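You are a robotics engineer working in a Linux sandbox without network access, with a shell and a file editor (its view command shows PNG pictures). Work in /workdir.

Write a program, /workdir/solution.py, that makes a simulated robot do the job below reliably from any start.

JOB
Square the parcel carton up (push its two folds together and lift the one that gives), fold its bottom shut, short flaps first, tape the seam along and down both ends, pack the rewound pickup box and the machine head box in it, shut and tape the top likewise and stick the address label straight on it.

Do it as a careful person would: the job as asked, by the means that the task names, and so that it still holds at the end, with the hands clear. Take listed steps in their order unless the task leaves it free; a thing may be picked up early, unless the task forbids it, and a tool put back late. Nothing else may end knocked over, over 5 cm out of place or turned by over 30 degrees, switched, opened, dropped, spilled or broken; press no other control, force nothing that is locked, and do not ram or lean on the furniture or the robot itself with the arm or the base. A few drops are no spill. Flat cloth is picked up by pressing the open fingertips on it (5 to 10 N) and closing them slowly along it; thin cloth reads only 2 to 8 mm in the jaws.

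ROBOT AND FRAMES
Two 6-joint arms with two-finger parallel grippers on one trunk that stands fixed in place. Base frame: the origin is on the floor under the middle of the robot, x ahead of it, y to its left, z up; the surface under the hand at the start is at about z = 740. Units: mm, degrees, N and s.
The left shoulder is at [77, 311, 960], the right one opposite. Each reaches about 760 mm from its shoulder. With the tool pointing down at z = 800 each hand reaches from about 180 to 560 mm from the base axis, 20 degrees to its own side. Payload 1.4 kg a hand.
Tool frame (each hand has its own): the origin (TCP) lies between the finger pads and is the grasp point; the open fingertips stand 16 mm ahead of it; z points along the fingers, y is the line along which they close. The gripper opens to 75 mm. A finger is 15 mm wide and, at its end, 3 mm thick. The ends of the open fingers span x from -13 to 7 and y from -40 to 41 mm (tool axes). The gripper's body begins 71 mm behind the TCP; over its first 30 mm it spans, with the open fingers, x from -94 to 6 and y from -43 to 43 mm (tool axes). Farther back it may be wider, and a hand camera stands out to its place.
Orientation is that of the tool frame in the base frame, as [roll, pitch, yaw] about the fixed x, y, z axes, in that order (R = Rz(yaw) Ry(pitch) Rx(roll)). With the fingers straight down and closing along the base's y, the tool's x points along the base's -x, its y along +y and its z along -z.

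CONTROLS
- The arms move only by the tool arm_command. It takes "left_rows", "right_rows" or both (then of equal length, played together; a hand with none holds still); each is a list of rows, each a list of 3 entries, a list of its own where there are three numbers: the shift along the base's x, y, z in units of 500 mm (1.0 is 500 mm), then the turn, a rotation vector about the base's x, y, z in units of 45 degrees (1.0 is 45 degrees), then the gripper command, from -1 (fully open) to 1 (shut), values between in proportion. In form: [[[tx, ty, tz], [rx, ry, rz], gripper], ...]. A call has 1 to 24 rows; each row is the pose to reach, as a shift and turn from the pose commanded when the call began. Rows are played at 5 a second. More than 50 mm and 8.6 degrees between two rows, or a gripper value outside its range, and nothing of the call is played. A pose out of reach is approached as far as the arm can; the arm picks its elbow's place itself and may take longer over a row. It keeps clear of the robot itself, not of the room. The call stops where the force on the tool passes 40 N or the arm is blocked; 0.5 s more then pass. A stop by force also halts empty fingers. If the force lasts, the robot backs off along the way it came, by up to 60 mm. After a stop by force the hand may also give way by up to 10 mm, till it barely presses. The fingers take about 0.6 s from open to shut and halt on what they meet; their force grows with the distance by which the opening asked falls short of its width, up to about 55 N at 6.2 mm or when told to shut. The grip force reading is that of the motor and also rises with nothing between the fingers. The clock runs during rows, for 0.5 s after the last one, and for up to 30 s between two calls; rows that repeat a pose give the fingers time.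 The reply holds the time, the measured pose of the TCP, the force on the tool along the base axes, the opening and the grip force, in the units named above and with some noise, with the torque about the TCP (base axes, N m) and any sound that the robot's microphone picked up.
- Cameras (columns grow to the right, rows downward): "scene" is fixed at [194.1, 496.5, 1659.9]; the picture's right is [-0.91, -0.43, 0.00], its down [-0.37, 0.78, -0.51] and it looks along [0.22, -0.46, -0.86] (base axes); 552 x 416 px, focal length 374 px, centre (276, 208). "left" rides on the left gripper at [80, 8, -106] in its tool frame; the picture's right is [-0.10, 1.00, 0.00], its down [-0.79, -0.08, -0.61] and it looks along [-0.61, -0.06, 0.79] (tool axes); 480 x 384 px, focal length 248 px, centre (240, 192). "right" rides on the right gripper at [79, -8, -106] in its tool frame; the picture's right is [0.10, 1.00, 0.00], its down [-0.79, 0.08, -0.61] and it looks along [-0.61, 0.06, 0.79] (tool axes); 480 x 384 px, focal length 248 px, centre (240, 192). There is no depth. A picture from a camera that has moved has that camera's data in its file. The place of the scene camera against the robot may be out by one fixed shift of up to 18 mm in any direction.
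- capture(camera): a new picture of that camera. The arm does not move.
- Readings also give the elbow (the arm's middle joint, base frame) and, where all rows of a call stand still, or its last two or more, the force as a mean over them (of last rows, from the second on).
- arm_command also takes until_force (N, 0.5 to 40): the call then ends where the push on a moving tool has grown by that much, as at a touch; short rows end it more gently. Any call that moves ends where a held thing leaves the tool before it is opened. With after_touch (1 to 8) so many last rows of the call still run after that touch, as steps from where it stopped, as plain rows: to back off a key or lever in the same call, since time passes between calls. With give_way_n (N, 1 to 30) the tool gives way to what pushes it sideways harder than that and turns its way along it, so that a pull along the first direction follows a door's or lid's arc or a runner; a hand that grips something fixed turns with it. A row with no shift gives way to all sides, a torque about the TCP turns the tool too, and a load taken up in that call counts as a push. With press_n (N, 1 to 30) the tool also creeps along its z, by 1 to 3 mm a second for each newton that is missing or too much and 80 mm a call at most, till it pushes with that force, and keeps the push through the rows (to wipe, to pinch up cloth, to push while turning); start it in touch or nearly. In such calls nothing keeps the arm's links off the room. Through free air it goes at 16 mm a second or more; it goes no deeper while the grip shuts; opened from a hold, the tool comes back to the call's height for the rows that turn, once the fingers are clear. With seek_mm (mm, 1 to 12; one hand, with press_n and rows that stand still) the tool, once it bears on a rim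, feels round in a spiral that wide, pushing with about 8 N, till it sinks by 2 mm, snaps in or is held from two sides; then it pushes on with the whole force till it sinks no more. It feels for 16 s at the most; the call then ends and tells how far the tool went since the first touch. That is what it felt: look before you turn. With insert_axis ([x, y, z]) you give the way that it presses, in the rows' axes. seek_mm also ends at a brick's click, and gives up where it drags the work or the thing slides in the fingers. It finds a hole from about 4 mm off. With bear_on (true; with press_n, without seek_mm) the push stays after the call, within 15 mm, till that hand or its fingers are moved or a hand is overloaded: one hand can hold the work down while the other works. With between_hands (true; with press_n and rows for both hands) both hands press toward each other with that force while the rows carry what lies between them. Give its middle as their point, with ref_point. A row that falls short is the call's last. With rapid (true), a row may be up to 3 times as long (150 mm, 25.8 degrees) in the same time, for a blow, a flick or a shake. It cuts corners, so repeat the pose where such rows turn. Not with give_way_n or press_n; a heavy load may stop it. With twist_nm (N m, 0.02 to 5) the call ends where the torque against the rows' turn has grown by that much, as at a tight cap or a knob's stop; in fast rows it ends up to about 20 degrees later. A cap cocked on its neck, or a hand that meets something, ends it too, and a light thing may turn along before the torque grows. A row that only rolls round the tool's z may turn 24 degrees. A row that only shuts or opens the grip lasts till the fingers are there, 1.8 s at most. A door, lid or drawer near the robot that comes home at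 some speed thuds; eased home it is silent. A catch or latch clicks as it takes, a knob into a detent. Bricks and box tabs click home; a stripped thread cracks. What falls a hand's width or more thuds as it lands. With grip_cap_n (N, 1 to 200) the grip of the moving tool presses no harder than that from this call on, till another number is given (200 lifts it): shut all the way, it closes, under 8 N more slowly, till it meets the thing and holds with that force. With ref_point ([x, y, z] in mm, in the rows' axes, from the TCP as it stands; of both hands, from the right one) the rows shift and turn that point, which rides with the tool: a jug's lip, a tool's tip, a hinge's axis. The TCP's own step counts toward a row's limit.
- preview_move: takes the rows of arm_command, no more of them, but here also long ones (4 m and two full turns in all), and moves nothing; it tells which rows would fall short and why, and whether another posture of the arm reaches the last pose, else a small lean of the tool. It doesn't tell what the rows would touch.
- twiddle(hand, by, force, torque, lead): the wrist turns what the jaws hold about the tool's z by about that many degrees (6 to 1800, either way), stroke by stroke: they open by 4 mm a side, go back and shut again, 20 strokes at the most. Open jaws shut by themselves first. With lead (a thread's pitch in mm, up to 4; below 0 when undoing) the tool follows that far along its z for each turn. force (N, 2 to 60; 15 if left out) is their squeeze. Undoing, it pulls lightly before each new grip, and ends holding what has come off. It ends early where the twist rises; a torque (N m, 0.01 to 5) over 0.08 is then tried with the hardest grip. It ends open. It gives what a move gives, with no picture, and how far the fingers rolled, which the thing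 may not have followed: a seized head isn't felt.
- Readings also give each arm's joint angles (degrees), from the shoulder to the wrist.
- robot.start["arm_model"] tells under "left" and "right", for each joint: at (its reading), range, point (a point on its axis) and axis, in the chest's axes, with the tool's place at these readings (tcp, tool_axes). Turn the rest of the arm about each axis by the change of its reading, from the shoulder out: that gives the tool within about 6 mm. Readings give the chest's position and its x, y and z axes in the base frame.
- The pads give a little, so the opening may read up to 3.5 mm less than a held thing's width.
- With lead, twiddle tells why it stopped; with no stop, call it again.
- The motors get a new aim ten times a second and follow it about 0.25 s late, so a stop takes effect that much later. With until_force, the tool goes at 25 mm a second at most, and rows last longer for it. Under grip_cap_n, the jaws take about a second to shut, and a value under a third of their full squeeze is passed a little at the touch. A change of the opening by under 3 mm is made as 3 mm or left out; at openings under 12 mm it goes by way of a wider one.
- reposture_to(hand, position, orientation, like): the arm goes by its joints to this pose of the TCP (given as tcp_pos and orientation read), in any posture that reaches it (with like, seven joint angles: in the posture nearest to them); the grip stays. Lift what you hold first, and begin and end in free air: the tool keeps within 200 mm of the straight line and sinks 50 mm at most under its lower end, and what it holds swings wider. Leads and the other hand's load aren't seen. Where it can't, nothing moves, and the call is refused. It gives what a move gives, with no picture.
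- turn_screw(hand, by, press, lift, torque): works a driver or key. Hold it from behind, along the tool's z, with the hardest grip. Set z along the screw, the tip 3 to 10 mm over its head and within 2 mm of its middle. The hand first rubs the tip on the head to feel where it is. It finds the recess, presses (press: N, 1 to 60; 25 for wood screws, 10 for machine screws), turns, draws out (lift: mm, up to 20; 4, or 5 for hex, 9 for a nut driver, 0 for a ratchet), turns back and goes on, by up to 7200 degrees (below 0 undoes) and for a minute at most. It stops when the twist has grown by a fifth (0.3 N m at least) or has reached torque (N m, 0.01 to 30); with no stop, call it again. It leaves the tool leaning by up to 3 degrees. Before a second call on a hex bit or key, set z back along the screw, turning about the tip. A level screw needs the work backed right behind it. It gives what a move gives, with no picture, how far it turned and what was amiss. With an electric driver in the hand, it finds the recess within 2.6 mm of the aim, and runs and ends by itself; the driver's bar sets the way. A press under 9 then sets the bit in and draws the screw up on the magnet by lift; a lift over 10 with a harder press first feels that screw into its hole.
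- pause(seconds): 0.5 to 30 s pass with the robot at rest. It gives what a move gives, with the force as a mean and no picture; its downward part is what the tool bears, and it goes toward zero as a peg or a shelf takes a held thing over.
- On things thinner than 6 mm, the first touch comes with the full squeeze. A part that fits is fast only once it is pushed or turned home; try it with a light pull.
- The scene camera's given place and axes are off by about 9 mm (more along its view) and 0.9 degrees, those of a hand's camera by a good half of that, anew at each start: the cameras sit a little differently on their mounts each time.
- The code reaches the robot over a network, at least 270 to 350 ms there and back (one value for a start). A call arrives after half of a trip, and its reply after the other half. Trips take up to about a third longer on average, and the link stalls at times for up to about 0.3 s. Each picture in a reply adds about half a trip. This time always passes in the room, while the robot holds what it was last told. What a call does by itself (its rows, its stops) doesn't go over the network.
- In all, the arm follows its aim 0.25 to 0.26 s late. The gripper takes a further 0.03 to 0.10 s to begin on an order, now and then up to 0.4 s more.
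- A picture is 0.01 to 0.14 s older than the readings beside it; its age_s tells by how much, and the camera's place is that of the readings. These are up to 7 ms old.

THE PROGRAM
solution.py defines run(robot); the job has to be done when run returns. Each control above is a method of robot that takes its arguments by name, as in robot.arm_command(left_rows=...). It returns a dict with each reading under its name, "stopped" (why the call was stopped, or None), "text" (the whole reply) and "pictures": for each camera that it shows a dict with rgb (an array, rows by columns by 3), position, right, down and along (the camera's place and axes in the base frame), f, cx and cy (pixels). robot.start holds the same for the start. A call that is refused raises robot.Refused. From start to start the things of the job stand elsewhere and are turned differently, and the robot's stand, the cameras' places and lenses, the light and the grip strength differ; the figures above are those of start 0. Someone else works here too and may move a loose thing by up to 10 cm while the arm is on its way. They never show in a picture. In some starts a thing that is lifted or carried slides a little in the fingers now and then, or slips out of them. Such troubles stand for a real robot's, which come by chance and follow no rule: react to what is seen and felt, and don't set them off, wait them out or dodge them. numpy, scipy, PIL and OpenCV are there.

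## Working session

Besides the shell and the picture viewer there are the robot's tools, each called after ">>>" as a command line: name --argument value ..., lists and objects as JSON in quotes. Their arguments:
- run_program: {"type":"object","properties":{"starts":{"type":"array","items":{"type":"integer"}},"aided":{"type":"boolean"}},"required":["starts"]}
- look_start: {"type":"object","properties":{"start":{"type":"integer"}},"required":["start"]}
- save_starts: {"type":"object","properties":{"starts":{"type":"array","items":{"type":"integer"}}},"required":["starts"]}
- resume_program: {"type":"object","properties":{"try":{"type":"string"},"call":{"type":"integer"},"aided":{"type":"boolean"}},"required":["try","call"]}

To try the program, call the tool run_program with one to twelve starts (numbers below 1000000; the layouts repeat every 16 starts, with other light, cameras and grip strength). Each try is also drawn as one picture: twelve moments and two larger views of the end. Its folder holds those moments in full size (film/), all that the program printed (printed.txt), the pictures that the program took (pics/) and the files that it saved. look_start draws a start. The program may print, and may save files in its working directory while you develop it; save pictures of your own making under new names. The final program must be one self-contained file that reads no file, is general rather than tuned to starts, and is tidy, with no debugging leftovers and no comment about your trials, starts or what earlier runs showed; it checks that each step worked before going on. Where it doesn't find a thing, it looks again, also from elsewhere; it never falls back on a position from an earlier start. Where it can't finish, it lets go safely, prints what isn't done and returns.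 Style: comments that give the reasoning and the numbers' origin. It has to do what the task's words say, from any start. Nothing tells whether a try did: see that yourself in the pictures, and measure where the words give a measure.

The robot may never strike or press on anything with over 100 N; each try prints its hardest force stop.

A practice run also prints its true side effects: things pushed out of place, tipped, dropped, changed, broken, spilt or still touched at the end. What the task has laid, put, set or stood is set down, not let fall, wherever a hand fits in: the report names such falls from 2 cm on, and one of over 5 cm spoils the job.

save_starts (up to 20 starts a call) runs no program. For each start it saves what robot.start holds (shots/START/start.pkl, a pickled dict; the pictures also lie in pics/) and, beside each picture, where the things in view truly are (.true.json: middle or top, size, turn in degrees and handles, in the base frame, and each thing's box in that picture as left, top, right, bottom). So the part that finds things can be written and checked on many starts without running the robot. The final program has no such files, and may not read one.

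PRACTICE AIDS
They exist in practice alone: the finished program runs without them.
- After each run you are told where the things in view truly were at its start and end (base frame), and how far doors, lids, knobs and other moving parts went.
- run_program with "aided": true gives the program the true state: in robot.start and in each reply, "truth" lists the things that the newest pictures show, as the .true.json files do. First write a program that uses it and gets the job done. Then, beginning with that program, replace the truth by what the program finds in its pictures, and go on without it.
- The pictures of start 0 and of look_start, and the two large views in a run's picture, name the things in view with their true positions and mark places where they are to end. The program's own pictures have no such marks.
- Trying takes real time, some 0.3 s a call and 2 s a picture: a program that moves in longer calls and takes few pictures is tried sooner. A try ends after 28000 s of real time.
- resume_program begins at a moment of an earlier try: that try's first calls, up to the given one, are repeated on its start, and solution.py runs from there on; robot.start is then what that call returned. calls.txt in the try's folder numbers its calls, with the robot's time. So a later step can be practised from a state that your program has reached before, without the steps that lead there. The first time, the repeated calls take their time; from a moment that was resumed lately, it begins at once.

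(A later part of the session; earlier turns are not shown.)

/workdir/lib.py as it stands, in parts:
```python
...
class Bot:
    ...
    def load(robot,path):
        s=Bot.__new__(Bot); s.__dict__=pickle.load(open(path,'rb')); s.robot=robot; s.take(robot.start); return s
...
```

```bash
cd /workdir; sed -n 480,943p job.py
```

```text
        self.note('carried')
        both(*[(s, 0, 7, .5) for s in stations[4:]], ((stations[-1][0] - Z * 5, last_az), 0, 7), step=8)
        self.note('laid')
        both((stations[-1], 0, 0), (stations[-1], 25, 0), ((stations[-1][0] + Z * 40, last_az), 35, 0), step=15)
        self.carton = tipped(edge + heading(last_az - 90) * (ON_FLAPS + ON_BOTTOM), last_az, 0, ON_BOTTOM,
                             -carton.skew)
        self.things['carton'] = [self.carton.block()]

    # ------------------------------------------------------------ folding shut

    def card(self, *skip):
        """The standing carton's walls and flaps."""
        return self.carton.walls() + [self.carton.flap_box(side, angle)
                                      for side, angle in self.flaps.items() if side not in skip]

    def fold_long(self, hand, side, along):
        """Pushes a long flap shut with the fingertip while the other hand holds the carton. The tip
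        slides on card, so it pushes along the flap's normal, with the 5 N that the crease takes."""
        carton, first = self.carton, self.flaps[side]
        inward = azimuth(-carton.R @ SIDES[side])

        def way(option, angle):
            az, tilt, roll, rise = option
            hinge, F = carton.flap(side, angle)
            R = tool(inward + az, tilt * (1 - rise * np.clip(angle / 90, 0, 1)), roll)
            force = -F[:, 1] * 5 * np.clip((angle - first) / 12, 0, 1)
            return at_tip(hinge + F @ V(0, 3, 62) + carton.R[:, 0] * along, R, force)

        angles = np.linspace(first - 24, 90, 5)

        def folding(*option):
            return [way(option, angle) for angle in angles]

        options = grid(range(-90, 91, 15), (30, 40, 50, 60), range(-150, 181, 30), (0, .3, .6))
        touched = [self.card(side) + [carton.flap_box(side, max(angle, first))] for angle in angles]
        option = self.plan(hand, folding, options, self.room('carton') + self.arm(OTHER[hand]), touched,
                           lambda az, tilt, roll, rise: abs(az) / 30 + abs(tilt - 45) / 20)
        self.things['carton'] = self.card()
        self.go(hand, way(option, first - 24))
        self.against(hand, [way(option, angle) for angle in np.r_[first - 12:90:6, 90]])
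        self.flaps[side] = 90
        self.note('folded ' + side)

    def fold_short(self, side):
        """A level push on a short flap slides or shears the open carton. So the sloping back of the
        right hand's fingers bears down on the flap's edge, which also holds the carton to the table,
        and the tip takes over from 45 degrees on. Bent to 120, the flap comes to rest at about 65."""
        def way(option, angle):
            tilt, yaw, lean, off = option
            axes = self.carton.R
            inward = -axes @ SIDES[side]
            R = exp(-axes[:, 0] * lean) @ tool(azimuth(inward) + yaw, tilt)
            hinge, F = self.carton.flap(side, angle)
            k = np.clip((angle - 35) / 20, 0, 1)
            point = V(-19, 0, -2) * (1 - k) + V(np.interp(angle, (75, 105), (-7, 6)), 0, 16) * k
            knots = (0, 6, 25, 60, 90, 120)
            force = (inward * np.interp(angle, knots, (0, 2, .8, .5, 0, -.6))
                     - Z * np.interp(angle, knots, (0, 5.5, 5, 3.5, 3, 3.5)))
            place = hinge + F @ V(0, 2, FLAP - 17 * k) + axes[:, 1] * off
            return at_tip(place + Z * FLAP * (1 - cos(angle)) * (angle < 0), R, force, tip=point)

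        def camming(*option):
            return [way(option, angle) for angle in (-20, 0, 30, 60, 90, 120)]

        def cost(tilt, yaw, lean, off):
            return abs(tilt + 14) / 3 + abs(yaw) / 8 + abs(lean) / 10 + abs(off) / 15

        options = grid((-22, -14, -6, 2), (-15, 0, 15), range(-30, 31, 6), range(-40, 41, 10))
        option = self.plan('right', camming, options, self.room('carton'),
                           [self.carton.flap_box(side, self.flaps[side]) for side in ('near', 'far')], cost)
        self.things['carton'] = self.card()
        self.go('right', way(option, -20))
        self.confirm('carton')
        self.move('right', *[way(option, angle) for angle in np.r_[-20, -10, 0:31:5]], step=8)
        self.note('folding 30')
        self.move('right', *[way(option, angle) for angle in np.r_[36:61:6]], step=8)
        self.note('folding 60')
        self.move('right', *[way(option, angle) for angle in np.r_[66:121:6]], step=8)
        self.note('folded ' + side)
        back = [way(option, angle)._replace(push=FREE) for angle in (105, 90, 70)]
        self.move('right', *back, raised(back[-1], 35), step=15)
        self.flaps[side] = 65
        self.things['carton'] = self.card()

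    def let_go(self, hand):
        self.move(hand, Way(push=FREE))
        self.grip(hand, 45)
        self.move(hand, backed(self.want[hand], 60), step=15)

    def shut(self):
        """Folds the long flaps over the short ones; ends with the left hand across the seam."""
        carton, t = self.carton, self.carton.R[:, 0]

        # The carton slides at 1 N, so the left hand holds it by the far flap's corner.
        def corner(skew, sign, angles=(0, 45)):
            ways = [carton.pinch('far', angle, 88, skew, sign) for angle in angles]
            return [backed(ways[0], 55, 50), *ways]

        option = self.plan('left', corner, grid((-55, -65, -75), (1, -1)), self.room('carton'), [carton.flap_box('near', 0)],
                           lambda skew, sign: abs(skew + 65) / 5)
        before, hold, _ = corner(*option)
        self.go('left', before)
        self.confirm('carton')
        self.move('left', hold._replace(opening=50), step=15)
        self.grip('left', 0)
        self.move('left', Way(push=wrench(-Z * 3)))
        self.note('corner')

        # A long flap jams on short ones that stand up. The finger's fin is long enough to hold
        # both down, till the far flap has come over them.
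        def fin(lean, off, up, newtons=0):
            R = exp(-t * lean) @ tool(azimuth(t), 42, 180)
            p = carton.at(57, off, HALF[2] - 2 + up) - R @ V(-7, 0, 16)
            return Way(p, R, 0, wrench(-Z * newtons, R @ V(-50, 0, -22)))

        def flattening(lean, off):
            return [fin(lean, off, up) for up in (75, 40, -4)]

        touched = [carton.flap_box('near', 0), carton.flap_box('far', 40)]
        fins = self.plan('right', flattening, grid(range(0, 31, 5), (0, 8, 16, 24)),
                         self.room('carton') + self.arm('left'), touched, lambda lean, off: lean / 8)
        self.go('right', fin(*fins, 75))
        self.move('right', fin(*fins, 40), fin(*fins, -4, 4), step=10)
        self.note('flattened')

        def turned(angle, moment):
            way = corner(*option, [angle])[1]
            push = wrench(-Z * 3, carton.flap('far', 0)[0] + t * 70 - way.p)
            return way._replace(push=push - np.r_[0, 0, 0, t * moment])

        self.move('left', *[turned(angle, .22) for angle in (10, 20, 32, 42)], step=8, turn=4)
        self.move('right', fin(fins[0], fins[1] + 5, 20), fin(fins[0], fins[1] + 10, 90), step=15)
        self.move('left', turned(45, .25), turn=4)
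        self.flaps.update(left=86, right=86, far=45)
        self.note('latched')

        self.fold_long('right', 'near', -30)
        press = self.want['right']
        self.move_both([turned(45, 0)._replace(push=FREE), turned(25, 0)._replace(push=FREE)],
                       [press._replace(push=wrench(-Z * 11, press.R @ TIP))], turn=5)
        self.flaps['far'] = 25
        self.let_go('left')
        self.fold_long('left', 'far', 60)

        R = tool(azimuth(-t), 48)
        self.move_both([at_tip(carton.top(58, -12), R, -Z * 7), at_tip(carton.top(58, 0), R, -Z * 8, 44),
                        at_tip(carton.top(58, 0), R, -Z * 13, 44)], [self.want['right']], step=4, turn=5)
        self.move('right', Way(push=FREE))
        self.move('right', backed(raised(self.want['right'], 30), 40), step=20)
        self.things['carton'] = [carton.block(CARD)]
        self.note('shut')

    # ------------------------------------------------------------ the tape gun

    def gun_way(self, gun, force=0 * Z):
        hand = within(gun, self.hold)
        return Way(*hand, 0, wrench(force, gun.p - hand.p))

    def held_gun(self):
        return within(Pose(*self.pose('right')), inverse(self.hold))

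    def take_gun(self, grip):
        self.go('right', backed(Way(*within(self.gun, grip), 60), 60))
        self.confirm('gun')
        self.move('right', backed(Way(*within(self.gun, grip), 60), -3), step=15)
        self.grip('right', 0)
        hold = within(inverse(self.gun), Pose(*self.pose('right')))
        self.hold = Pose(V(hold.p[0], grip.p[1], hold.p[2]), grip.R)
        self.load['right'] = GUN_WEIGHT, (GUN_MIDDLE - self.hold.p) @ self.hold.R
        self.carries['right'] = (GUN_BALLS[:, :3] - self.hold.p) @ self.hold.R, GUN_BALLS[:, 3]
        del self.things['gun']
        self.shift('right', Z * 35, step=10)
        self.note('gun taken')

    def put_gun(self, gun):
        way = self.gun_way(gun)
        self.go('right', raised(way, 35))
        self.move('right', raised(way, 8), raised(way, -2), step=7)
        self.load['right'], self.carries['right'] = (0.0, 0 * Z), None
        self.move('right', way, way)
        self.grip('right', 60)
        self.move('right', backed(way, 65, 60), step=20)
        self.gun = gun
        self.things['gun'] = gun_boxes(gun)
        self.note('gun put')

    def turn_gun(self):
        """The wrist can hold the gun to the seam only with the camera toward its nose, and can't
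        take it like that as it lies. So the gun is first turned to lie across the arm."""
        home = self.gun_home = self.gun
        handle = within(home, CARRYING).p

        def laid(dx, dy, yaw):
            return Pose(handle + V(dx, dy, 0) - Rz(yaw) @ CARRYING.p, Rz(yaw))

        def turning(*option):
            return [Way(*within(laid(*option), grip), 60) for grip in (CARRYING, TAPING)]

        def cost(dx, dy, yaw):
            gun = laid(dx, dy, yaw)
            balls = gun.p + GUN_BALLS[:, :3] @ gun.R.T
            gap = clearance(balls, GUN_BALLS[:, 3], self.room('gun', 'carton'), 0)
            spare = clearance(balls, GUN_BALLS[:, 3], [Box(self.spot, Rz(SEAM), (227, 157, 400))], 0)
            return (np.hypot(dx, dy) / 40 + max(35 - gap, 0) + max(90 - spare, 0) / 3
                    + max(self.edge + 15 - balls[0, 0], 0))

        options = grid(range(-60, 61, 20), range(-120, 41, 20), range(0, 91, 10))
        self.gun_rest = laid(*self.plan('right', turning, options, self.room('gun', 'carton'), cost=cost))
        self.take_gun(CARRYING)
        self.put_gun(self.gun_rest)

    def tape(self):
        """Up the right end, along the seam and down the left end, while the left hand holds the carton."""
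        self.take_gun(TAPING)
        carton, t = self.carton, self.carton.R[:, 0]
        side, end = cross(Z, t), HALF[0] + CARD / 2 + ROLLER
        aim = V(0, 0, 0)

        def at(along, up, tilt, force=0 * Z):
            gun = taping(carton, along, up, tilt)
            return self.gun_way(Pose(gun.p + aim, gun.R), force)

        def place():
            return (self.held_gun().p - aim - carton.top(0, 0)) @ carton.R

        def roll(*ways, step=8):
            self.against('right', ways, step)
            self.note('roll', place())

        self.go('right', at(-end - 30, -58, 80))
        roll(at(-end - 25, -58, 80))
        roll(at(-end, -58, 80), at(-end, -58, 80, t * 6))
        aim += t * (place()[0] + end)
        roll(at(-end, -35, 80, t * 6 + Z), at(-end, -14, 80, t * 6 + Z))
        roll(at(-end, -6, 79, t * 4 + Z), at(-end, 4, 78, t * 2.5 + Z))
        roll(at(-end + 5, ROLLER + 2, 76, t * 1.5), at(-end + 14, ROLLER, 74, t - Z * 2))
        roll(at(-end + 14, ROLLER, 74, -Z * 5))
        aim += Z * (place()[2] - ROLLER)
        roll(at(-75, ROLLER, 72, t - Z * 5), at(-40, ROLLER, 70, t - Z * 5))

        # The tape now holds the flaps, and the left hand makes way: it holds the carton down beside the seam.
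        ahead = [at(along, up, tilt) for along, up, tilt in [(-40, ROLLER, 70), (20, ROLLER, 60), (70, ROLLER, 52),
                                                            (end, ROLLER, 44), (end, -58, 42), (end + 30, -58, 70)]]
        guns = [box for way in ahead for box in gun_boxes(within(Pose(*way[:2]), inverse(self.hold)))]

        def pressing(along, off, az, tilt, roll):
            return [at_tip(carton.top(along, -off, up), tool(az, tilt, roll), -Z * 18 * (not up)) for up in (30, 0)]

        options = grid((20, 50, 80), (55, 62), range(-120, -29, 15), (30, 40, 50), range(-120, 121, 30))
        option = self.plan('left', pressing, options, self.room('carton') + guns + self.arm('right', *ahead),
                           [carton.block(CARD)], lambda along, off, az, tilt, roll: abs(along - 50) / 15)
        above, press = pressing(*option)
        self.move('left', Way(push=FREE))
        self.move('left', raised(self.want['left'], 30), step=15)
        self.go('left', above)
        self.move('left', press._replace(push=FREE), press, step=10)
        self.note('held down')

        for along, tilt in (0, 64), (40, 57), (75, 51), (102, 46):
            roll(at(along, ROLLER, tilt, t - Z * 5))
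        roll(at(end - 12, ROLLER, 45, t - Z * 3), at(end + 4, ROLLER - 2, 44, t - Z), at(end + 6, -6, 43))
        roll(at(end, -8, 42, -t * 2), at(end, -8, 42, -t * 6))
        aim += t * (place()[0] - end)
        roll(at(end, -35, 42, -t * 6 - Z), at(end, -58, 42, -t * 6 - Z))
        for tilt in 52, 60, 68:
            roll(at(end, -58, tilt, -t * 6))
        roll(at(end, -58, 68), at(end + 30, -50, 68))
        self.move('left', Way(push=FREE))
        self.move('left', above, step=15)
        self.park('left', carton.c)
        self.move('right', at(end + 30, 60, 68), at(0, 80, 75), step=25)
        self.note('taped')

    # ------------------------------------------------------------ packing

    def take_box(self, hand, name, grip):
        self.go(hand, backed(Way(*within(self.goods[name], grip), 75), 55))
        self.confirm(name)
        self.move(hand, Way(*within(self.goods[name], grip)), step=12)
        self.grip(hand, GOODS[name][1] - 8)
        self.hold = grip
        corners = np.array(grid((-.5, .5), (-.5, .5), (-1, 0))) * GOODS[name]
        self.carries[hand] = (corners - grip.p) @ grip.R, np.zeros(8)
        self.load[hand] = BOX_WEIGHT, (corners.mean(0) - grip.p) @ grip.R
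        del self.things[name]
        self.shift(hand, Z * 50, step=15)
        self.note('box taken')

    def put_box(self, hand, name, course, opening):
        ways = [Way(*within(box, self.hold), self.want[hand].opening, FREE) for box in course]
        way, box = ways[-1], course[-1]
        self.go(hand, ways[0])
        self.move(hand, *ways[:-1], raised(way, 20), step=18)
        self.move(hand, raised(way, -4), step=6)
        self.load[hand], self.carries[hand] = (0.0, 0 * Z), None
        self.move(hand, raised(way, -4), raised(way, -4))
        self.note('box down')
        self.grip(hand, opening)
        self.move(hand, raised(way, 30, opening), step=10)
        self.move(hand, *[w._replace(opening=opening) for w in ways[-2::-1]], step=20)
        self.goods[name] = box
        self.things[name] = [box_of(name, box)]
        self.note('box put')

    def pack(self, name, side):
        """The two boxes go in side by side. The hand, 194 mm long with its camera, fits between the
        short flaps best when it leans by 16 degrees; it also leans toward the middle, off the wall."""
        carton, size = self.carton, GOODS[name]

        def taking(turn):
            way = Way(*within(self.goods[name], box_grip(16, 180, 0, turn)), 75)
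            return [backed(way, 55), way, raised(way, 50)]

        def course(turn, end):
            return [Pose(carton.at(27 * cos(end), off, size[2] + CARD + 5 - HALF[2] + up),
                         carton.R @ exp(X * lean) @ Rz(end - turn))
                    for off, up, lean in [(side * 8, 184, -6), (side * 12, 125, 0), (side * 24, 62, side * 11),
                                          (side * 30, 0, side * 15)]]

        def packing(turn, end):
            return [Way(*within(box, box_grip(16, 180, 0, turn)), 60) for box in course(turn, end)]

        if self.rate('right', [taking(0), taking(180)], self.room(name)).max() < 8:
            self.bring_near(name)
        self.park('left', carton.c, self.goods[name].p)
        turn, = self.plan('right', taking, [(0,), (180,)], self.room(name))
        _, end = self.plan('right', packing, [(turn, 0), (turn, 180)], self.room('carton', *GOODS))
        self.take_box('right', name, box_grip(16, 180, 0, turn))
        self.put_box('right', name, course(turn, end), size[1] + 10)

    def bring_near(self, name):
        """The left hand sets a box down on the table where the right one can take it."""
        size, room = GOODS[name], self.room(name)
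        places = []
        for x, y, yaw in grid(np.arange(self.edge + 30, 560, 20), range(-200, 161, 20), range(0, 360, 20)):
            box = Pose(V(x, y, TABLE + size[2]), Rz(yaw))
            corners = box.p + (np.array(grid((-.5, 0, .5), (-.7, .7), (-.9,))) * size) @ box.R.T
            if corners[:, 0].min() > self.edge - 10 and clearance(corners, 0, room, 0) > 8:
                places.append(box)
        ease = self.rate('right', [[Way(*within(box, box_grip(16, 180, 0, 0)), 75)] for box in places], room)
        places = [(box, e) for box, e in zip(places, ease) if e > min(ease.max(), 22) - 12]

        def taking(box, lean, along, turn):
            way = Way(*within(box, box_grip(lean, 0, along, turn)), 75)
            return [backed(way, 55), way, raised(way, 50)]

        def bringing(place, end, *grip):
            return taking(self.goods[name], *grip) + taking(within(places[place][0], Pose(0 * Z, Rz(end))), *grip)

        def strain(lean, along, turn):
            return abs(lean) / 8 + abs(along) / 8

        grips = grid((-15, 0, 15, 30, 42), (0, -25), (0, 180))
        merit = np.minimum(self.rate('left', [taking(self.goods[name], *g) for g in grips], room), 22)
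        grips = sorted(grips, key=lambda g: strain(*g) - merit[grips.index(g)])[:3]
        options = [(*o, *g) for o in grid(range(0, len(places), 1 + len(places) // 400), (0, 180)) for g in grips]
        place, end, *grip = self.plan('left', bringing, options, room,
                                      cost=lambda place, end, *g: strain(*g) - min(places[place][1], 22))
        place = within(places[place][0], Pose(0 * Z, Rz(end)))
        self.park('right', self.carton.c, place.p)
        self.take_box('left', name, box_grip(grip[0], 0, *grip[1:]))
        self.put_box('left', name, [Pose(place.p + Z * 50, place.R), place], 75)

    # ------------------------------------------------------------ the label

    def stick_label(self):
        """Peels the label off by the end that overhangs the feeder's lip, and lays it on a long flap."""
        carton = self.carton

        def grip(skew, tilt, roll, back=0):
            """In the label's frame, x toward the feeder. The lip lies 20 mm from the free end."""
            tip = V(-43 - 6.5 * abs(sin(skew)), -np.clip(skew / 60, -1, 1) * 20, 0) - heading(skew) * back
            return Pose(*at_tip(tip, tool(skew, tilt, roll))[:2])

        def target(flap, turn):
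            return Pose(carton.top(0, flap * 31), carton.R @ Rz(turn))

        def labelling(*option):
            take = Way(*within(self.label, grip(*option[:3])), 30)
            lay = Way(*within(target(*option[3:]), grip(*option[:3])), 30)
            return [Way(*within(self.label, grip(*option[:3], 45)), 30), take, raised(take, 70),
                    raised(lay, 70), raised(lay, 18)]

        options = [o for o in grid(range(-105, 106, 15), (45, 58, 70), (90, -90), (1, -1), (0, 180))
                   if abs(o[0]) < 20 or o[0] * o[2] > 0]
        near = self.things['feeder'] + self.things['carton']
        boxes = self.room('feeder', 'carton')
        hand = max(HANDS, key=lambda h: min(self.rate(h, [labelling(*o) for o in options], boxes, near).max(), 15)
                   + (h == 'left'))
        option = self.plan(hand, labelling, options, boxes, near,
                           lambda skew, tilt, *rest: abs(skew) / 10 + (70 - tilt) / 6)
        self.park(OTHER[hand], carton.c)
        self.go(hand, labelling(*option)[0])
        self.confirm('label')
        self.move(hand, *labelling(*option)[:2], step=10)
        self.note('at label')
        self.grip(hand, 0)
        away = -self.label.R[:, 0]
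        self.shift(hand, away * 30 + Z * 45, step=6)
        self.shift(hand, away * 30 + Z * 50, step=15)
        self.note('peeled')
        hold = grip(*option[:3])
        corners = np.array(grid((-57, 57), (-38, 38), (0,))) - np.outer([0, 0, 1, 1], Z * 65)
        self.carries[hand] = (corners - hold.p) @ hold.R, np.zeros(4)
        goal = target(*option[3:])
        lay, back = Way(*within(goal, hold), 0, FREE), -goal.R[:, 0]
        self.go(hand, raised(lay, 85)._replace(p=lay.p + Z * 85 - back * 15))
        self.note('over')
        self.move(hand, Way(lay.p + Z * 55 - back * 15), Way(lay.p + Z * 25 - back * 4), Way(lay.p + Z * 8), step=6)
        self.note('laid')
        self.carries[hand] = None
        self.grip(hand, 14)
        self.shift(hand, -lay.R[:, 2] * V(1, 1, 0) * 30, step=6)
        self.shift(hand, Z * 60, step=20)
        self.note('released')

        def dabbing(az, tilt, roll):
            return [at_tip(goal.p + goal.R @ V(x, y, up), tool(az, tilt, roll), -Z * 6 * (not up))
                    for x, y in [(40, 0), (0, 0), (-42, 0), (-42, 24), (-42, -24)] for up in (12, 0, 12)]

        option = self.plan(hand, dabbing, grid(range(-180, 180, 30), (15, 30, 45), (-90, 0, 90)), boxes, near,
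                           lambda az, tilt, roll: tilt / 10)
        self.go(hand, raised(dabbing(*option)[0], 20))
        self.move(hand, *dabbing(*option), step=12)
        self.shift(hand, Z * 50)
        self.note('labelled')

    # ------------------------------------------------------------ the whole job

    def choose_spot(self):
        """As near to the robot as the table allows, and as far to the left as the board does."""
        x = np.clip(self.edge + 102, 375, 480)
        corners = np.array(grid((-114, 0, 114), (-79, 0, 79), (10,))) @ Rz(SEAM).T
        for y in range(-160, -301, -10):
            self.spot = V(x, y, TABLE)
            if clearance(self.spot + corners, 0, self.things['board'], 0) > 55:
                break

    def steps(self):
        def return_gun():
            self.take_gun(CARRYING)
            self.put_gun(self.gun_home)

        def put_gun():
            self.put_gun(self.gun_rest)

        def open_top():
            self.flaps = dict.fromkeys(SIDES, 0)

        def short(n):
            return [(f'open{n}', open_top), (f'left{n}', lambda: self.fold_short('left')), (f'findl{n}', self.find_carton),
                    (f'right{n}', lambda: self.fold_short('right')), (f'findr{n}', self.find_carton)]

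        pickup, heads = GOODS
        return [('survey', self.survey), ('spot', self.choose_spot),
                ('near', lambda: self.draw_near() and self.find_flat()), ('square', self.square_up),
                ('find1', self.find_carton), ('stand1', self.stand_up), ('turn gun', self.turn_gun),
                ('find2', self.find_carton), *short(1), ('shut1', self.shut), ('tape1', self.tape), ('gun1', put_gun),
                ('find3', self.find_carton), ('swing', lambda: self.swing(98)), ('find3b', self.find_carton),
                ('roll', self.roll_over), ('find4', self.find_carton),
                ('stand2', self.stand_up), ('find5', self.find_carton), ('open', open_top),
                ('pack1', lambda: self.pack(heads, -1)), ('pack2', lambda: self.pack(pickup, 1)),
                ('find6', self.find_carton), *short(2), ('shut2', self.shut), ('tape2', self.tape), ('gun2', put_gun),
                ('gun3', return_gun), ('find7', self.find_carton), ('label', self.stick_label)]
```

```bash
cd /workdir; cat aided.py; cat dry.py; cat dry.sh; cat show.sh; cat recs.py; cat lay.py
```

```text
"""dev: the job with the truth in place of the eyes; logs, checkpoints, recorded pictures"""
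import os, pickle, glob, time, json, traceback, re
from job import *
import lay
np.set_printoptions(precision=0, suppress=True, linewidth=220)
def I(v): return '['+' '.join(f'{x:.0f}' for x in v)+']'
KNOWN='/workdir/known'
class Log:
    n=0; clock=0; quiet=(); cams=('scene',); step=''
    def call(s,name,**k):
        s.n+=1; r=super().call(name,**k); s.clock=r.get('time',s.clock)
        for t in r.get('truth') or []: s.truth[t['name']]=t; s.seen[t['name']]=s.n
        if name=='arm_command':
            x=[l for l in r['text'].split('\n') if not l.startswith(('left_','right_','chest','time','left joints','right joints'))]
            if x or r['stopped']: s.say(f'  #{s.n} !',r['stopped'] or '',' '.join(x)[:200])
        return r
    def say(s,*a):
        with open('log.txt','a') as f: print(*a,file=f)
    def record(s,cam,tag):
        r=s.call('capture',camera=cam); pic=r['pictures'][cam]
        d=dict(pic=pic,cam=cam,tag=tag,step=s.step,n=s.n,pose={h:s.pose(h) for h in HANDS},opening={h:s.opening(h) for h in HANDS},truth=r.get('truth'),
               state={k:v for k,v in s.__dict__.items() if k in('carton','flaps','shear','gun','hold','goods','label','flat','spot','carries')})
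        os.makedirs('rec',exist_ok=True); pickle.dump(d,open(f'rec/{s.n:04d}.pkl','wb')); return pic
    def brief(s):
        T=s.truth; t=T.get('parcel carton',{})
        a=' '.join(f"{n[14]}{n.split()[3][0].upper()}={x['now']:.0f}" for n,x in sorted(T.items()) if n.startswith('parcel carton ') and 'now' in x and not n.endswith(('back wall','right wall')) and abs(x['now'])>2.5)
        i=T.get('parcel carton inside',{})
        return f"{a} in{I(i.get('top',[]))} y{i.get('yaw',0):.0f} t{t.get('tilt',0):.0f}"
    def note(s,tag,*more):
        for c in s.extra.get(tag.split()[0],s.cams): s.record(c,tag)
        s.say(f"#{s.n} t{s.reply['time']:.0f} {tag}",*[I(m) if isinstance(m,np.ndarray) else m for m in more],*[f"{h[0]}:e{I(s.error(h)[0])}F{I(s.exerted(h))}o{s.opening(h):.0f}" for h in HANDS],'|',s.brief())
        end='bottom' if s.step[-1]=='1' else 'top'; F=[t['now'] for n,t in s.truth.items() if n.endswith(end+' flap') and s.seen.get(n,0)>s.n-3] if s.step[:4]=='shut' else []
        if tag=='shut' and min(F+[90])<75 or tag=='flattened' and max(F+[0])<60: raise Trouble('flaps')
    def planned(s,hand,path,option,score):
        s.say('   plan',hand,path.__name__,tuple(int(x) for x in option),round(score)); super().planned(hand,path,option,score)
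    extra={'closing':(),'landing':(),'roll':()}
    def save(s):
        d=dict(s.__dict__); d.pop('robot'); d['reply']={k:v for k,v in s.reply.items() if k!='pictures'}
        pickle.dump(d,open(f"ck_{s.step.replace(' ','_')}_{s.n}_t{s.clock:.2f}.pkl",'wb'))
class Aided(Log,Job):
    def __init__(s,robot):
        s.truth={}; s.seen={}; s.k=int(os.getcwd().split('start')[-1])%16
        if os.path.exists(f'{KNOWN}/{s.k}.json'): s.truth.update(json.load(open(f'{KNOWN}/{s.k}.json')))
        for t in robot.start.get('truth') or []: s.truth[t['name']]=t
        super().__init__(robot)
    def glance(s,hand,target,tag,dist=340):
        o,K=V(80,8*(1 if hand=='left' else -1),-106),frame(V(-.61,-.06*(1 if hand=='left' else -1),.79),V(-.1*(1 if hand=='left' else -1),1,0))@exp(X*14)
        az=azimuth(target-BASE[hand])
        def viewing(el,d,roll):
            v=heading(az)*cos(el)-Z*sin(el); R=frame(v,heading(az-90))@Rz(roll)@K.T
            return [Way(target-v*d-R@o,R,75)]
        op=s.plan(hand,viewing,grid((80,70,60,50,40),(dist,dist-40),range(0,360,15)),s.room()+s.arm(OTHER[hand]),cost=lambda el,d,roll:(80-el)/5+(dist-d)/20)
        s.go(hand,viewing(*op)[0]); s.record(hand,tag)
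    def survey(s):
        pts=[V(x,y,760) for x in(300,450,600) for y in range(-550,400,100)]
        for h in HANDS: s.park(h,*pts)
        s.record('scene','survey'); s.edge=lay.EDGE[s.k]; s.read('carton'); m=s.flat.p+s.flat.R[:,0]*75
        g=s.truth.get('red tape gun')
        s.glance('right',np.array(g['centre'],float) if g else V(m[0],m[1]-350,769),'gun'); s.glance('right',m,'flat',380)
        s.glance('left',(np.array(s.truth['rewound pickup box']['centre'])+s.truth['address label']['centre'])/2,'board')
        for n in('gun','label',*GOODS): s.read(n)
        T=s.truth; B=lambda t:[Box(np.array(t['centre'],float),Rz(t['yaw']),t['size'])]
        s.things['feeder']=[Box(s.label.p+s.label.R[:,0]*26-Z*38,s.label.R,(118,120,75))]
        s.things['board']=B(T['olive work board']) if 'olive work board' in T else [Box(V(*(s.things['feeder'][0].c*.42+sum(g.p for g in s.goods.values())*.29)[:2],746),s.label.R,(320,200,12))]
        t=T.get('carton leaflet',{'centre':[s.edge+525,s.flat.p[1]-90],'yaw':-90}); n=heading(t['yaw']+90)
        s.things['leaflet']=[Box(V(*t['centre'][:2],872)-n*28,frame(unit(n*96+Z*265),heading(t['yaw'])),(420,44,282))]
        s.things['cloth']=[Box(V(T['red tape gun']['centre'][0]+10,T['red tape gun']['centre'][1]-250,760),np.eye(3),(170,170,40))]
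        os.makedirs(KNOWN,exist_ok=True)
        if not os.path.exists(f'{KNOWN}/{s.k}.json'): json.dump(T,open(f'{KNOWN}/{s.k}.json','w'))
    def read(s,name):
        T=s.truth
        if name=='carton':
            t=T['parcel carton inside']; top=np.array(t['top'],float)
            if not hasattr(s,'carton'):
                R=Rz(t['yaw']); s.flat=Pose(V(*(top+R[:,1]*44.5)[:2],TABLE),R); s.things['carton']=[Box(s.flat.p+R@V(75,0,6),R,(376,253,12))]; return s.flat.p
            c=s.carton; az=azimuth(c.R[:,0]); R=Rz(wrap(t['yaw']-az,180))@c.R
            m=top+R[:,2]*44.5*(-1 if c.foot==ON_FLAPS else 1); m[2]=c.c[2]
            W=sorted((s.seen.get(n,0),T[n]['now'] if 'back' not in n else 180-T[n]['now']) for n in T if n.endswith('wall') and 'now' in T[n]); s.shear=W[-1][1]
            m=m-R[:,0]*76.75*cos(s.shear); s.carton=Carton(m,R,c.foot,cos(s.shear)*(1 if c.foot==ON_FLAPS else -1)); return m
        if name=='gun':
            g=T['red tape gun']; G=Rz(g['yaw']); s.gun=Pose(V(*(np.array(g['centre'])+G@V(142,-51.5,0))[:2],769),G); s.things['gun']=gun_boxes(s.gun); return s.gun.p
        if name=='label':
            t=T['address label']; s.label=Pose(np.array(t['centre'],float),Rz(t['yaw']+90)); return s.label.p
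        t=T[name]; old=s.goods.get(name); yaw=t['yaw'] if old is None else azimuth(old.R[:,0])+wrap(t['yaw']-azimuth(old.R[:,0]),180)
        s.goods[name]=Pose(V(*t['centre'][:2],t['foot_top_z'][1]),Rz(yaw)); s.things[name]=[box_of(name,s.goods[name])]; return s.goods[name].p
    def confirm(s,name):
        was=(s.carton.c if hasattr(s,'carton') else s.flat.p) if name=='carton' else s.gun.p if name=='gun' else s.label.p if name=='label' else s.goods[name].p
        for c in 'scene','left','right': s.record(c,'confirm '+name)
        d=s.read(name)-was
        if np.linalg.norm(d)>4: s.say('   confirm',name,'moved',I(d))
        if np.linalg.norm(d)>25: raise Moved(name)
    def find_flat(s):
        for h in HANDS: s.park(h,*[s.flat.p+s.flat.R@V(x,y,0) for x in(-113,75,263) for y in(-126,126)])
        s.record('scene','flat'); was=s.flat; s.read('carton'); s.say('   flat',I(s.flat.p),'off',I(s.flat.p-was.p),round(azimuth(s.flat.R[:,0])))
    def find_carton(s):
        for h in HANDS: s.park(h,s.carton.c,*[s.carton.at(x,y,50) for x in(-100,100) for y in(-70,70)])
        s.record('scene','find'); was=s.carton
        if s.seen.get('parcel carton inside')!=s.n: s.glance('right',s.carton.c,'find',380)
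        s.read('carton'); s.things['carton']=grown([s.carton.block(CARD if s.step in('find3','find3b','find7') else FLAP)],5)
        s.say('   found',I(s.carton.c),'az',round(azimuth(s.carton.R[:,0])),'off',I(s.carton.c-was.c),'shear',s.shear,s.brief())
        if s.shear<40: raise Trouble('flat')
def main(robot,cls=Aided,until=None,**attrs):
    b=cls(robot) if robot.start.get('time',1)<.01 else cls.__new__(cls); first=None; t0=time.time()
    if robot.start.get('time',1)>=.01:
        k=os.getcwd().split('_')[-1]; T=robot.start['time']; f=min(sorted(glob.glob(f"/workdir/runs/*_{k}/ck_*.pkl"),key=os.path.getmtime)[::-1],key=lambda f:round(abs(float(f.split('_t')[-1][:-4])-T),2))
        Carton.__new__.__defaults__=(0.,); b.__dict__.update(pickle.load(open(f,'rb'))); b.robot=robot; first=b.step; b.say('resumed',f)
    b.__dict__.update(attrs)
    try:
        for name,step in b.steps():
            if first and name!=first: continue
            first=None; b.step=name; b.save(); b.say(f"== {name} call {b.n} t{b.reply['time']:.0f} real {time.time()-t0:.0f}")
            if name==until: break
            for _ in range(3):
                try: step(); break
                except Moved as e: b.say('   MOVED',e)
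    except Exception:
        b.say(traceback.format_exc()[-700:]); print('failed in',b.step)
    return b
"""dry run: python3 dry.py layout...  (hands go where they are wanted; things are where they are expected)"""
import sys,os,pickle; sys.path.insert(0,'/workdir')
from aided import *
class Dry(Aided):
    def call(s,name,**k):
        s.n+=1; r=dict(s.reply); r.update(stopped=None,text='',time=r['time']+.9+.2*len(k.get('left_rows',k.get('right_rows',[])))); s.reply=r; return r
    def record(s,*a): pass
    def note(s,*a): pass
    def save(s): pass
    def reaches(s,*a): return True
    def confirm(s,n): pass
    def find_flat(s): s.things['carton']=[Box(s.flat.p+s.flat.R@V(75,0,6),s.flat.R,(376,253,12))]; s.say('   drawn to',I(s.flat.p))
    def find_carton(s):
        for h in HANDS: s.park(h,s.carton.c,*[s.carton.at(x,y,50) for x in(-100,100) for y in(-70,70)])
        s.things['carton']=grown([s.carton.block(CARD if s.step in('find3','find3b','find7') else FLAP)],5)
    def play(s,paths,**k):
        for h,rows in paths.items():
            rows=list(itertools.accumulate(rows,fill,initial=s.want[h]))[1:]
            q,m,_=ik(h,np.array([w.p for w in rows]),np.array([w.R for w in rows]))
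            if m.min()<3: s.say('  UNREACHABLE',h,m.argmin(),len(m),I(q[m.argmin()]),m.min().round())
        super().play(paths,**k)
        for h in paths:
            s.reply[h+'_tcp_pos']=s.want[h].p; s.reply[h+'_orientation']=Rotation.from_matrix(s.want[h].R).as_euler('xyz',degrees=True); s.reply[h+'_opening']=s.want[h].opening
    def planned(s,hand,path,option,score):
        if path.__name__ not in('parking','viewing'): s.say('   plan',hand,path.__name__,tuple(int(x) for x in option),round(score))
    def survey(s):
        T=s.truth; T.update(lay.layout(s.k)); c,C=lay.flat(s.k)
        T.setdefault('red tape gun',dict(centre=[lay.EDGE[s.k]+220,c[1]-390,769],yaw=-5))
        global KNOWN
        import aided; aided.KNOWN='/tmp/dry/known'; super().survey(); aided.KNOWN='/workdir/known'
def setup(k):
    d=f'/tmp/dry/start{k}'; os.makedirs(d,exist_ok=True); os.chdir(d); open('log.txt','w')
    class Robot: start=pickle.load(open(f'/workdir/shots/{k}/start.pkl','rb')); Refused=RuntimeError
    return Robot()
def surveyed(k):
    b=Dry(setup(k)); b.glance=lambda *a,**k:None; b.park=lambda *a:None; b.survey(); del b.park; b.choose_spot(); return b
if __name__=='__main__':
    for k in map(int,sys.argv[1:]): main(setup(k),Dry,until=os.environ.get('UNTIL'))
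#!/bin/bash
# dry.sh layouts... (UNTIL=step)
echo "$@" | xargs -n1 -P2 python3 /workdir/dry.py
for k in "$@"; do echo -n "## $k: "; grep -v '^==' /tmp/dry/start$k/log.txt | grep -v -E '^ *(File|~|\^|try|self|raise|return|\(|Trace)' | tr '\n' ';' | sed -e 's/   plan //g' -e 's/, /,/g' -e 's/right /R /g' -e 's/left /L /g' -e 's/  UNREACHABLE [^;]*;/U;/g' | cut -c1-${W:-900}; echo; done
#!/bin/bash
# show.sh run [from-step] : log without plans of parking
for d in /workdir/runs/$1*; do echo "#### $d"; if [ -n "$2" ]; then sed -n "/== $2/,\$p" $d/log.txt; else cat $d/log.txt; fi | grep -v -e 'parking' -e 'viewing' -e "heard: rip$" | cut -c1-${W:-190}; done
"""recs.py run n1 n2 ... [-c cols] [-s scale] [-b x0,y0,x1,y1]: montage of recorded pictures -> v/a.png; no numbers: list"""
import pickle,sys,glob
from PIL import Image,ImageDraw
from tools import montage
a=sys.argv[1:]; opt={'-c':'3','-s':'.9','-b':''}
for k in opt:
    if k in a: i=a.index(k); opt[k]=a[i+1]; del a[i:i+2]
ims=[]; run=None
if len(a)==1:
    print(' '.join(f"{d['n']}{d['cam'][0]}:{d['tag']}" for d in (pickle.load(open(f,'rb')) for f in sorted(glob.glob(f'runs/{a[0]}*/rec/*.pkl'))))); sys.exit()
for x in a:
    if run is None or not x.isdigit(): run=x; continue
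    d=pickle.load(open(glob.glob(f'runs/{run}*/rec/{int(x):04d}.pkl')[0],'rb')); im=Image.fromarray(d['pic']['rgb'])
    if opt['-b'] and d['cam']=='scene':
        im=im.crop(tuple(map(int,opt['-b'].split(',')))); im=im.resize((480,int(480*im.height/im.width)),Image.LANCZOS)
    ImageDraw.Draw(im).text((3,3),f"{x} {d['tag']}",fill=(255,255,0)); ims.append(im)
montage(ims,int(opt['-c']),'v/a.png',float(opt['-s']))
import json,glob
from core import *
EDGE=[273,213,200,193,253,257,177,263,357,373,200,243,193,367,257,283]
def layout(k):
    T={}
    for f in glob.glob(f'/workdir/shots/{k}/pics/*.true.json'):
        j=json.load(open(f))
        for t in j['things']: T[t['name']]=t
    return T
def flat(k):
    t=layout(k)['parcel carton inside']; C=Rz(t['yaw']); c=np.array(t['top'])+C[:,1]*44.5; c[2]=740
    return c,C
if __name__=='__main__':
    G=[(az,t,r) for az in range(-60,100,10) for t in range(20,66,5) for r in range(-120,121,30)]
    for k in range(16):
        c,C=flat(k); u,w=C[:,0],C[:,1]; yaw=azimuth(u); s=f'{k:2d} {c[:2].round()} {yaw:.0f}'
        for h,p,a0,sg in('left',c-113*u-20*w,yaw,1),('right',c+263*u-20*w,yaw+180,-1):
            R=np.array([tool(a0+sg*a,t,r) for a,t,r in G]); m=ik(h,p+Z*3-R@TIP,R)[1]
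            ok=[g for g,x in zip(G,m) if x>8]
            s+=f' | {h} r={np.linalg.norm((p-BASE[h])[:2]):.0f} '+' '.join(f"t{t}:{min([g[0] for g in ok if g[1]==t and g[0]>=0],default=None)}" for t in (25,35,45,55,65))
        print(s)
```

```bash
cd /workdir; ./show.sh 069 | head -70; grep -n "def " dev.py ex.py lib.py | head -50; ls runs | tail -15; cat runs/034_start3/printed.txt | head -60
```

```text
#### /workdir/runs/069_start3
resumed /workdir/runs/068_start3/ck_find2_95_t166.40.pkl
== find2 call 95 t166 real 0
   found [428 -103 866] az 133 off [53 57 0] shear 83.0 lW=83 in[422 -96 911] y-47 t90
== open1 call 100 t173 real 7
== left1 call 100 t173 real 7
   plan right camming (-14, 0, 12, -10) 22
#108 t188 folding 30 l:e[-1 -0 1]F[0 0 -1]o75 r:e[-8 5 3]F[1 -1 -5]o0 | lB=18 lW=83 in[422 -96 911] y-47 t90
#110 t191 folding 60 l:e[-1 -0 1]F[0 0 -1]o75 r:e[-3 2 5]F[1 0 -5]o0 | lB=46 lW=85 in[422 -96 911] y-47 t90
#112 t194 folded left l:e[-1 -0 1]F[0 0 -1]o75 r:e[-3 21 30]F[1 -1 -10]o0 | lB=67 lW=86 in[422 -96 911] y-47 t90
== findl1 call 113 t197 real 41
   found [457 -149 866] az 132 off [29 -46 0] shear 85.1 lB=34 lW=85 in[453 -144 911] y-48 t90
== right1 call 118 t205 real 50
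   plan right camming (-14, -15, 12, 0) 18
#126 t219 folding 30 l:e[-1 -0 1]F[0 0 -1]o75 r:e[8 -5 3]F[-2 1 -4]o0 | lB=34 lW=85 rB=19 in[447 -138 911] y-48 t90
#128 t221 folding 60 l:e[-1 -0 1]F[0 0 -1]o75 r:e[7 -1 1]F[-1 1 -3]o0 | lB=34 lW=85 rB=50 in[447 -138 911] y-48 t90
#130 t225 folded right l:e[-1 -0 1]F[0 0 -1]o75 r:e[20 -7 28]F[0 0 -9]o0 | lB=34 lW=87 rB=64 in[429 -109 911] y-48 t90
== findr1 call 131 t228 real 80
   found [408 -97 866] az 131 off [-49 52 0] shear 88.7 lB=34 lW=89 rB=32 in[407 -96 911] y-49 t90
== shut1 call 136 t235 real 91
   plan left corner (-75, 1) 28
#146 t251 corner l:e[-2 -1 -1]F[1 -0 -3]o3 r:e[2 -0 1]F[-0 0 -1]o75 | lB=34 lW=87 rB=32 in[419 -103 911] y-49 t90
   plan right flattening (20, 0) 5
#150 t259 flattened l:e[2 4 -2]F[0 -1 -3]o3 r:e[11 -3 50]F[-2 12 -15]o0 | bT=6 fT=-5 lB=44 lW=87 rB=32 in[424 -98 911] y-49 t90
Traceback (most recent call last):
  File "/workdir/aided.py", line 114, in main
    try: step(); break
         ~~~~^^
  File "/workdir/job.py", line 603, in shut
    self.note('flattened')
    ~~~~~~~~~^^^^^^^^^^^^^
  File "/workdir/aided.py", line 33, in note
    if tag=='shut' and min(F+[90])<75 or tag=='flattened' and max(F+[0])<60: raise Trouble('flaps')
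                                                                             ^^^^^^^^^^^^^^^^^^^^^^
job.Trouble: flaps

dev.py:6:    def __init__(s,robot):
dev.py:8:    def take(s,r):
dev.py:10:    def call(s,name,**k):
dev.py:16:    def cap(s,c): return s.call('capture',camera=c)['pictures'][c]
dev.py:17:    def play(s,paths,**k):
dev.py:26:    def show(s,h):
dev.py:29:    def save(s,tag):
dev.py:33:    def restore(cls,robot,path):
dev.py:40:    def ang(s):
dev.py:43:def hop(b,goals,lift=90,opening=None):
dev.py:50:def tbox(t,grow=0): return Box(np.array(t['centre'],float),Rz(t['yaw']),np.array(t['size'])+grow)
dev.py:51:def leaflet_box(c,yaw):
dev.py:53:def room(b,skip=()):
dev.py:59:def other(b,h):
dev.py:61:def go(b,h,p,R,opening=None,boxes=(),held=None,skip=(),slow=1):
dev.py:67:def cam_in_tool(h):
dev.py:70:def view(b,h,target,dirs,dists,boxes=(),held=None,up=18,opening=75):
dev.py:81:def dirv(az,el): return heading(az)*cos(el)-Z*sin(el)
ex.py:2:def plan_squeeze(h,poses,u,w,lo,hi,opening=50,als=(15,25,35,45,55,65)):
ex.py:12:def quarter(b,c0,C0,c1,C1,axis,lo,hi,N=15):
ex.py:18:    def at(h,P,d=0,N=N,dz=0):
ex.py:20:    def both(f,**k): b.move_both(f('left'),f('right'),**k); b.cap('scene'); b.ang()
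ex.py:28:def carton(b):
ex.py:33:def rest(c,C,corners=CORN):
ex.py:35:def pinch(c,C,beta,s,sg,off=0,depth=20):
ex.py:38:def tip_path(c0,yaw0,c1,yaw1,b0,s,sg,off=0):
ex.py:47:def tip_path(c0,yaw0,c1,yaw1,b0,s,sg,off=0,b1=0):
ex.py:55:def flap_point(c,C,k,ang,r,along=0,out=0):
ex.py:58:def flap_box(c,C,k,ang):
ex.py:61:def wall_boxes(c,C):
ex.py:65:def best_R(h,tips,obst,opening=0,touch=None,extra=None,verbose=True):
ex.py:77:def standing(b,top=False):
ex.py:80:def fold(b,h,c,C,k,state,end=120,r=62,along=0,angs=None):
ex.py:86:def hinge_pt(c,C,k,n_,z_,along=0):
ex.py:88:def stroke(b,c,C,k,R,end=125,r=55,along=0,n0=25,look=True):
ex.py:91:    def rep():
ex.py:98:def lean(az,t): return exp(-heading(az+90)*t)
ex.py:99:def fold2(b,c,C,S,jobs,end,steps=(1,4,7),hold=False):
ex.py:112:def track(b,P,cap=10,gain=.9,look=1):
ex.py:120:def arcs(c,C,S,jobs,A,R=None):
ex.py:128:def pinch_flap(h,c,C,k,ang=0,along=0,depth=20,skews=range(-60,61,15)):
ex.py:138:def hand_boxes(h,p,R):
ex.py:140:def say(b,h,tag=''):
ex.py:142:def cam(b,h,c,C,k,R,CB,th0=0,end=92,along=0,P=4):
ex.py:148:def deep(b,h,c,C,k,R,th0,end,wait=0,r=62,along=0):
ex.py:156:def corner_pinch(c,C,k,ang,s,sg=1,along=88,r=56):
ex.py:161:def sole(c,C,dz,off,F=0,hinge=H2-4):
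lib.py:4:def V(*a): return np.array(a,float)
lib.py:5:def unit(v): v=np.asarray(v,float); return v/np.linalg.norm(v)
lib.py:6:def rot(axis,deg): return Rot.from_rotvec(unit(axis)*np.radians(deg)).as_matrix()
058_start3
059_start3
060_start3
061_start0
061_start3
062_start8
063_start0
063_start3
064_start3
065_start3
066_start3
067_start0
067_start3
068_start3
069_start3
30 e[ 3.5 -6.9  8.9] F[-0.3  0.2 -6.2]    fT=3 lW=85 rB=24 [312, -149, 866] -88.0 90
55 e[ 3.6 -1.5  2. ] F[-0.5 -0.1 -4.1]    bB=-4 lW=85 rB=54 [312, -143, 866] -88.0 90
90 e[-2.5 -9.2  7.1] F[ 0.9  0.6 -7.7]    bB=-5 lW=85 rB=59 [312, -118, 866] -88.0 90
up e[ 1.7 -1.6 -2.9] F[-1.   1.3  1.7]    bB=-5 lW=81 rB=30 [312, -100, 866] -88.0 90
== saved one call 77
90 e[ 2.9  3.5 -0.3] F[-0.3 -0.9 -3.2]    bB=-5 lW=87 rB=90 [321, -105, 866] -92.0 90
120 e[ 1.8  2.7 -4.3] F[-0.4 -0.8 -2.4]    bB=-5 lW=88 rB=118 [321, -105, 866] -92.0 90
150 e[-6.9 -9.5 -9. ] F[-0.  -0.6  0.2]    bB=-5 lW=87 rB=66 [313, -152, 866] -89.0 90
  UNREACHABLE right 19 20 [ 26.  22.  69.  89.   0. -66.] -1.0
up e[ 7.3  2.6 -1.3] F[-0.4  0.   0.5]    bB=-5 lW=87 rB=66 [313, -152, 866] -89.0 90
90 e[ 1.   0.1 -4.1] F[-0.3 -0.  -1.4]    bB=-5 lW=88 rB=93 [313, -153, 866] -89.0 90
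120 e[-0.5  1.4 -3.1] F[ 0.1 -0.7 -3.1]    bB=-5 lW=88 rB=119 [313, -153, 866] -89.0 90
150 e[-7.  -9.3 -7. ] F[-0.1 -0.5 -0.5]    bB=-5 lW=87 rB=69 [311, -201, 866] -88.0 90
wait e[ -7.7 -10.1  -8. ] F[-0.1 -0.3  0.1]    bB=-5 lW=87 rB=69 [311, -201, 866] -88.0 90
up e[ 2.1 -0.9 -1.6] F[-0.4  0.3  1. ]    bB=-5 lW=87 rB=69 [311, -201, 866] -88.0 90
 e[ 2.4 -1.  -1.3] F[-0.4  0.3  0.8]    bB=-5 lW=87 rB=69 [311, -201, 866] -88.0 90
== saved two call 97
```

```bash
cd /workdir; sed -n 140,163p ex.py; python3 recs.py 069; python3 recs.py 069 108 110 112 130 -c 4 -s .8
```

```text
def say(b,h,tag=''):
    b.cap('scene'); print(tag,f"e{b.error(h)[0]} F{b.exerted(h)}",end=''); b.ang()
def cam(b,h,c,C,k,R,CB,th0=0,end=92,along=0,P=4):
    n=C@SIDES[k][0]; fin=R@V(-26,0,-11); corner=R@V(-7,0,16)
    W=lambda th,r,pt,F:Way(flap_point(c,C,k,th,r,along,2)-pt,R,0,wrench(-F*Z,pt))
    w=W(th0,76,fin,0); go(b,h,w.p+Z*25,R,0,CB); b.move(h,w,W(th0+4,76,fin,P*.6),*[W(t,76,fin,P) for t in np.linspace(th0+10,max(30,th0+15),3)],step=8); say(b,h,'30')
    b.move(h,*[W(t,76,fin,P) for t in (38,46,55)],step=8); say(b,h,'55')
    b.move(h,W(25,76,fin,0),Way(W(25,76,fin,0).p+Z*30),step=15); say(b,h,'up')
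def deep(b,h,c,C,k,R,th0,end,wait=0,r=62,along=0):
    n=C@SIDES[k][0]; pt=R@V(5,0,16)
    W=lambda th,F:Way(flap_point(c,C,k,th,r,along,2)-pt,R,0,wrench(-F*Z+n*max(0,th-110)/15,pt))
    b.move(h,Way(W(th0,0).p+Z*20,R,0,FREE),W(th0,0),*[W(t,3.5) for t in np.linspace(th0+5,90,4)],step=8); say(b,h,'90')
    for lo,hi in[(100,end)]*(end>100):
        b.move(h,*[W(t,4.5) for t in np.linspace(lo,hi,3)],step=8); say(b,h,hi)
    if wait: b.call('pause',seconds=wait); say(b,h,'wait')
    b.move(h,*[W(t,0) for t in np.linspace(end-10,45,4)],Way(W(45,0).p+Z*40),step=12); say(b,h,'up')
def corner_pinch(c,C,k,ang,s,sg=1,along=88,r=56):
    """left hand on the left corner of a long flap"""
    n=C@SIDES[k][0]; e=Z*cos(ang)-n*sin(ang); f=n*cos(ang)+Z*sin(ang); a=C[:,0]
    p=flap_point(c,C,k,ang,r)-a*along; z=-e*cos(s)+a*sin(s)
    return p,frame(z,-e*sg-a*sg)
def sole(c,C,dz,off,F=0,hinge=H2-4):
    R=tool(azimuth(-C[:,0]),42,180); tip=c+C@V(-57,off,hinge+2+dz)
    return Way(tip-R@V(-7,0,16),R,0,wrench(-F*Z,R@V(-50,0,-22)))
100s:find 104s:confirm carton 105l:confirm carton 106r:confirm carton 108s:folding 30 110s:folding 60 112s:folded left 118s:find 122s:confirm carton 123l:confirm carton 124r:confirm carton 126s:folding 30 128s:folding 60 130s:folded right 136s:find 140s:confirm carton 141l:confirm carton 142r:confirm carton 146s:corner 150s:flattened
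```

View /workdir/v/a.png

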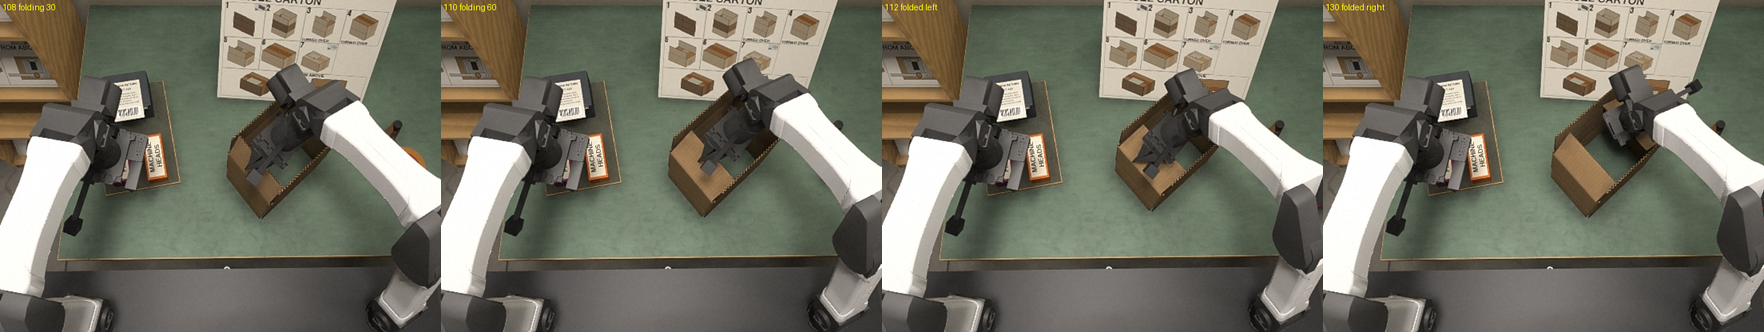

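```bash
cd /workdir; cat > t.py <<'E'
from aided import *
for n in (108,110,112,126,128,130):
    d=pickle.load(open(f'runs/069_start3/rec/{n:04d}.pkl','rb')); c=d['state']['carton']; p,R=d['pose']['right']
    tip=(p+R@TIP-c.c)@c.R
    print(n,'tip',tip,'z',(c.R.T@R[:,2]).round(2).tolist(),[ (t['name'][14:],round(t['now'])) for t in d['truth'] if 'short' in t['name'] or 'left bottom' in t['name'] or 'right bottom' in t['name']],[t['top'] for t in d['truth'] if t['name'].endswith('inside')])
E
python3 t.py; python3 recs.py 069 110 112 128 130 -c 4 -s .9 -b 250,90,450,290
```

```text
108 tip [108. -11. 104.] z [0.26, -0.19, -0.95] [('left bottom flap', 18), ('right bottom flap', 0)] []
110 tip [72. -8. 85.] z [0.25, -0.19, -0.95] [('left bottom flap', 46), ('right bottom flap', 0)] []
112 tip [ 73. -24.  48.] z [0.31, -0.28, -0.91] [('left bottom flap', 67), ('right bottom flap', 0)] []
126 tip [-107.    0.  102.] z [-0.26, -0.15, -0.96] [('right bottom flap', 19), ('left bottom flap', 34)] [[447.0, -138.0, 911.0]]
128 tip [-74.  -2.  81.] z [-0.24, -0.15, -0.96] [('right bottom flap', 50), ('left bottom flap', 34)] [[447.0, -138.0, 911.0]]
130 tip [-73. -13.  46.] z [-0.32, -0.21, -0.93] [('right bottom flap', 64), ('left bottom flap', 34)] [[429.0, -109.0, 911.0]]
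```

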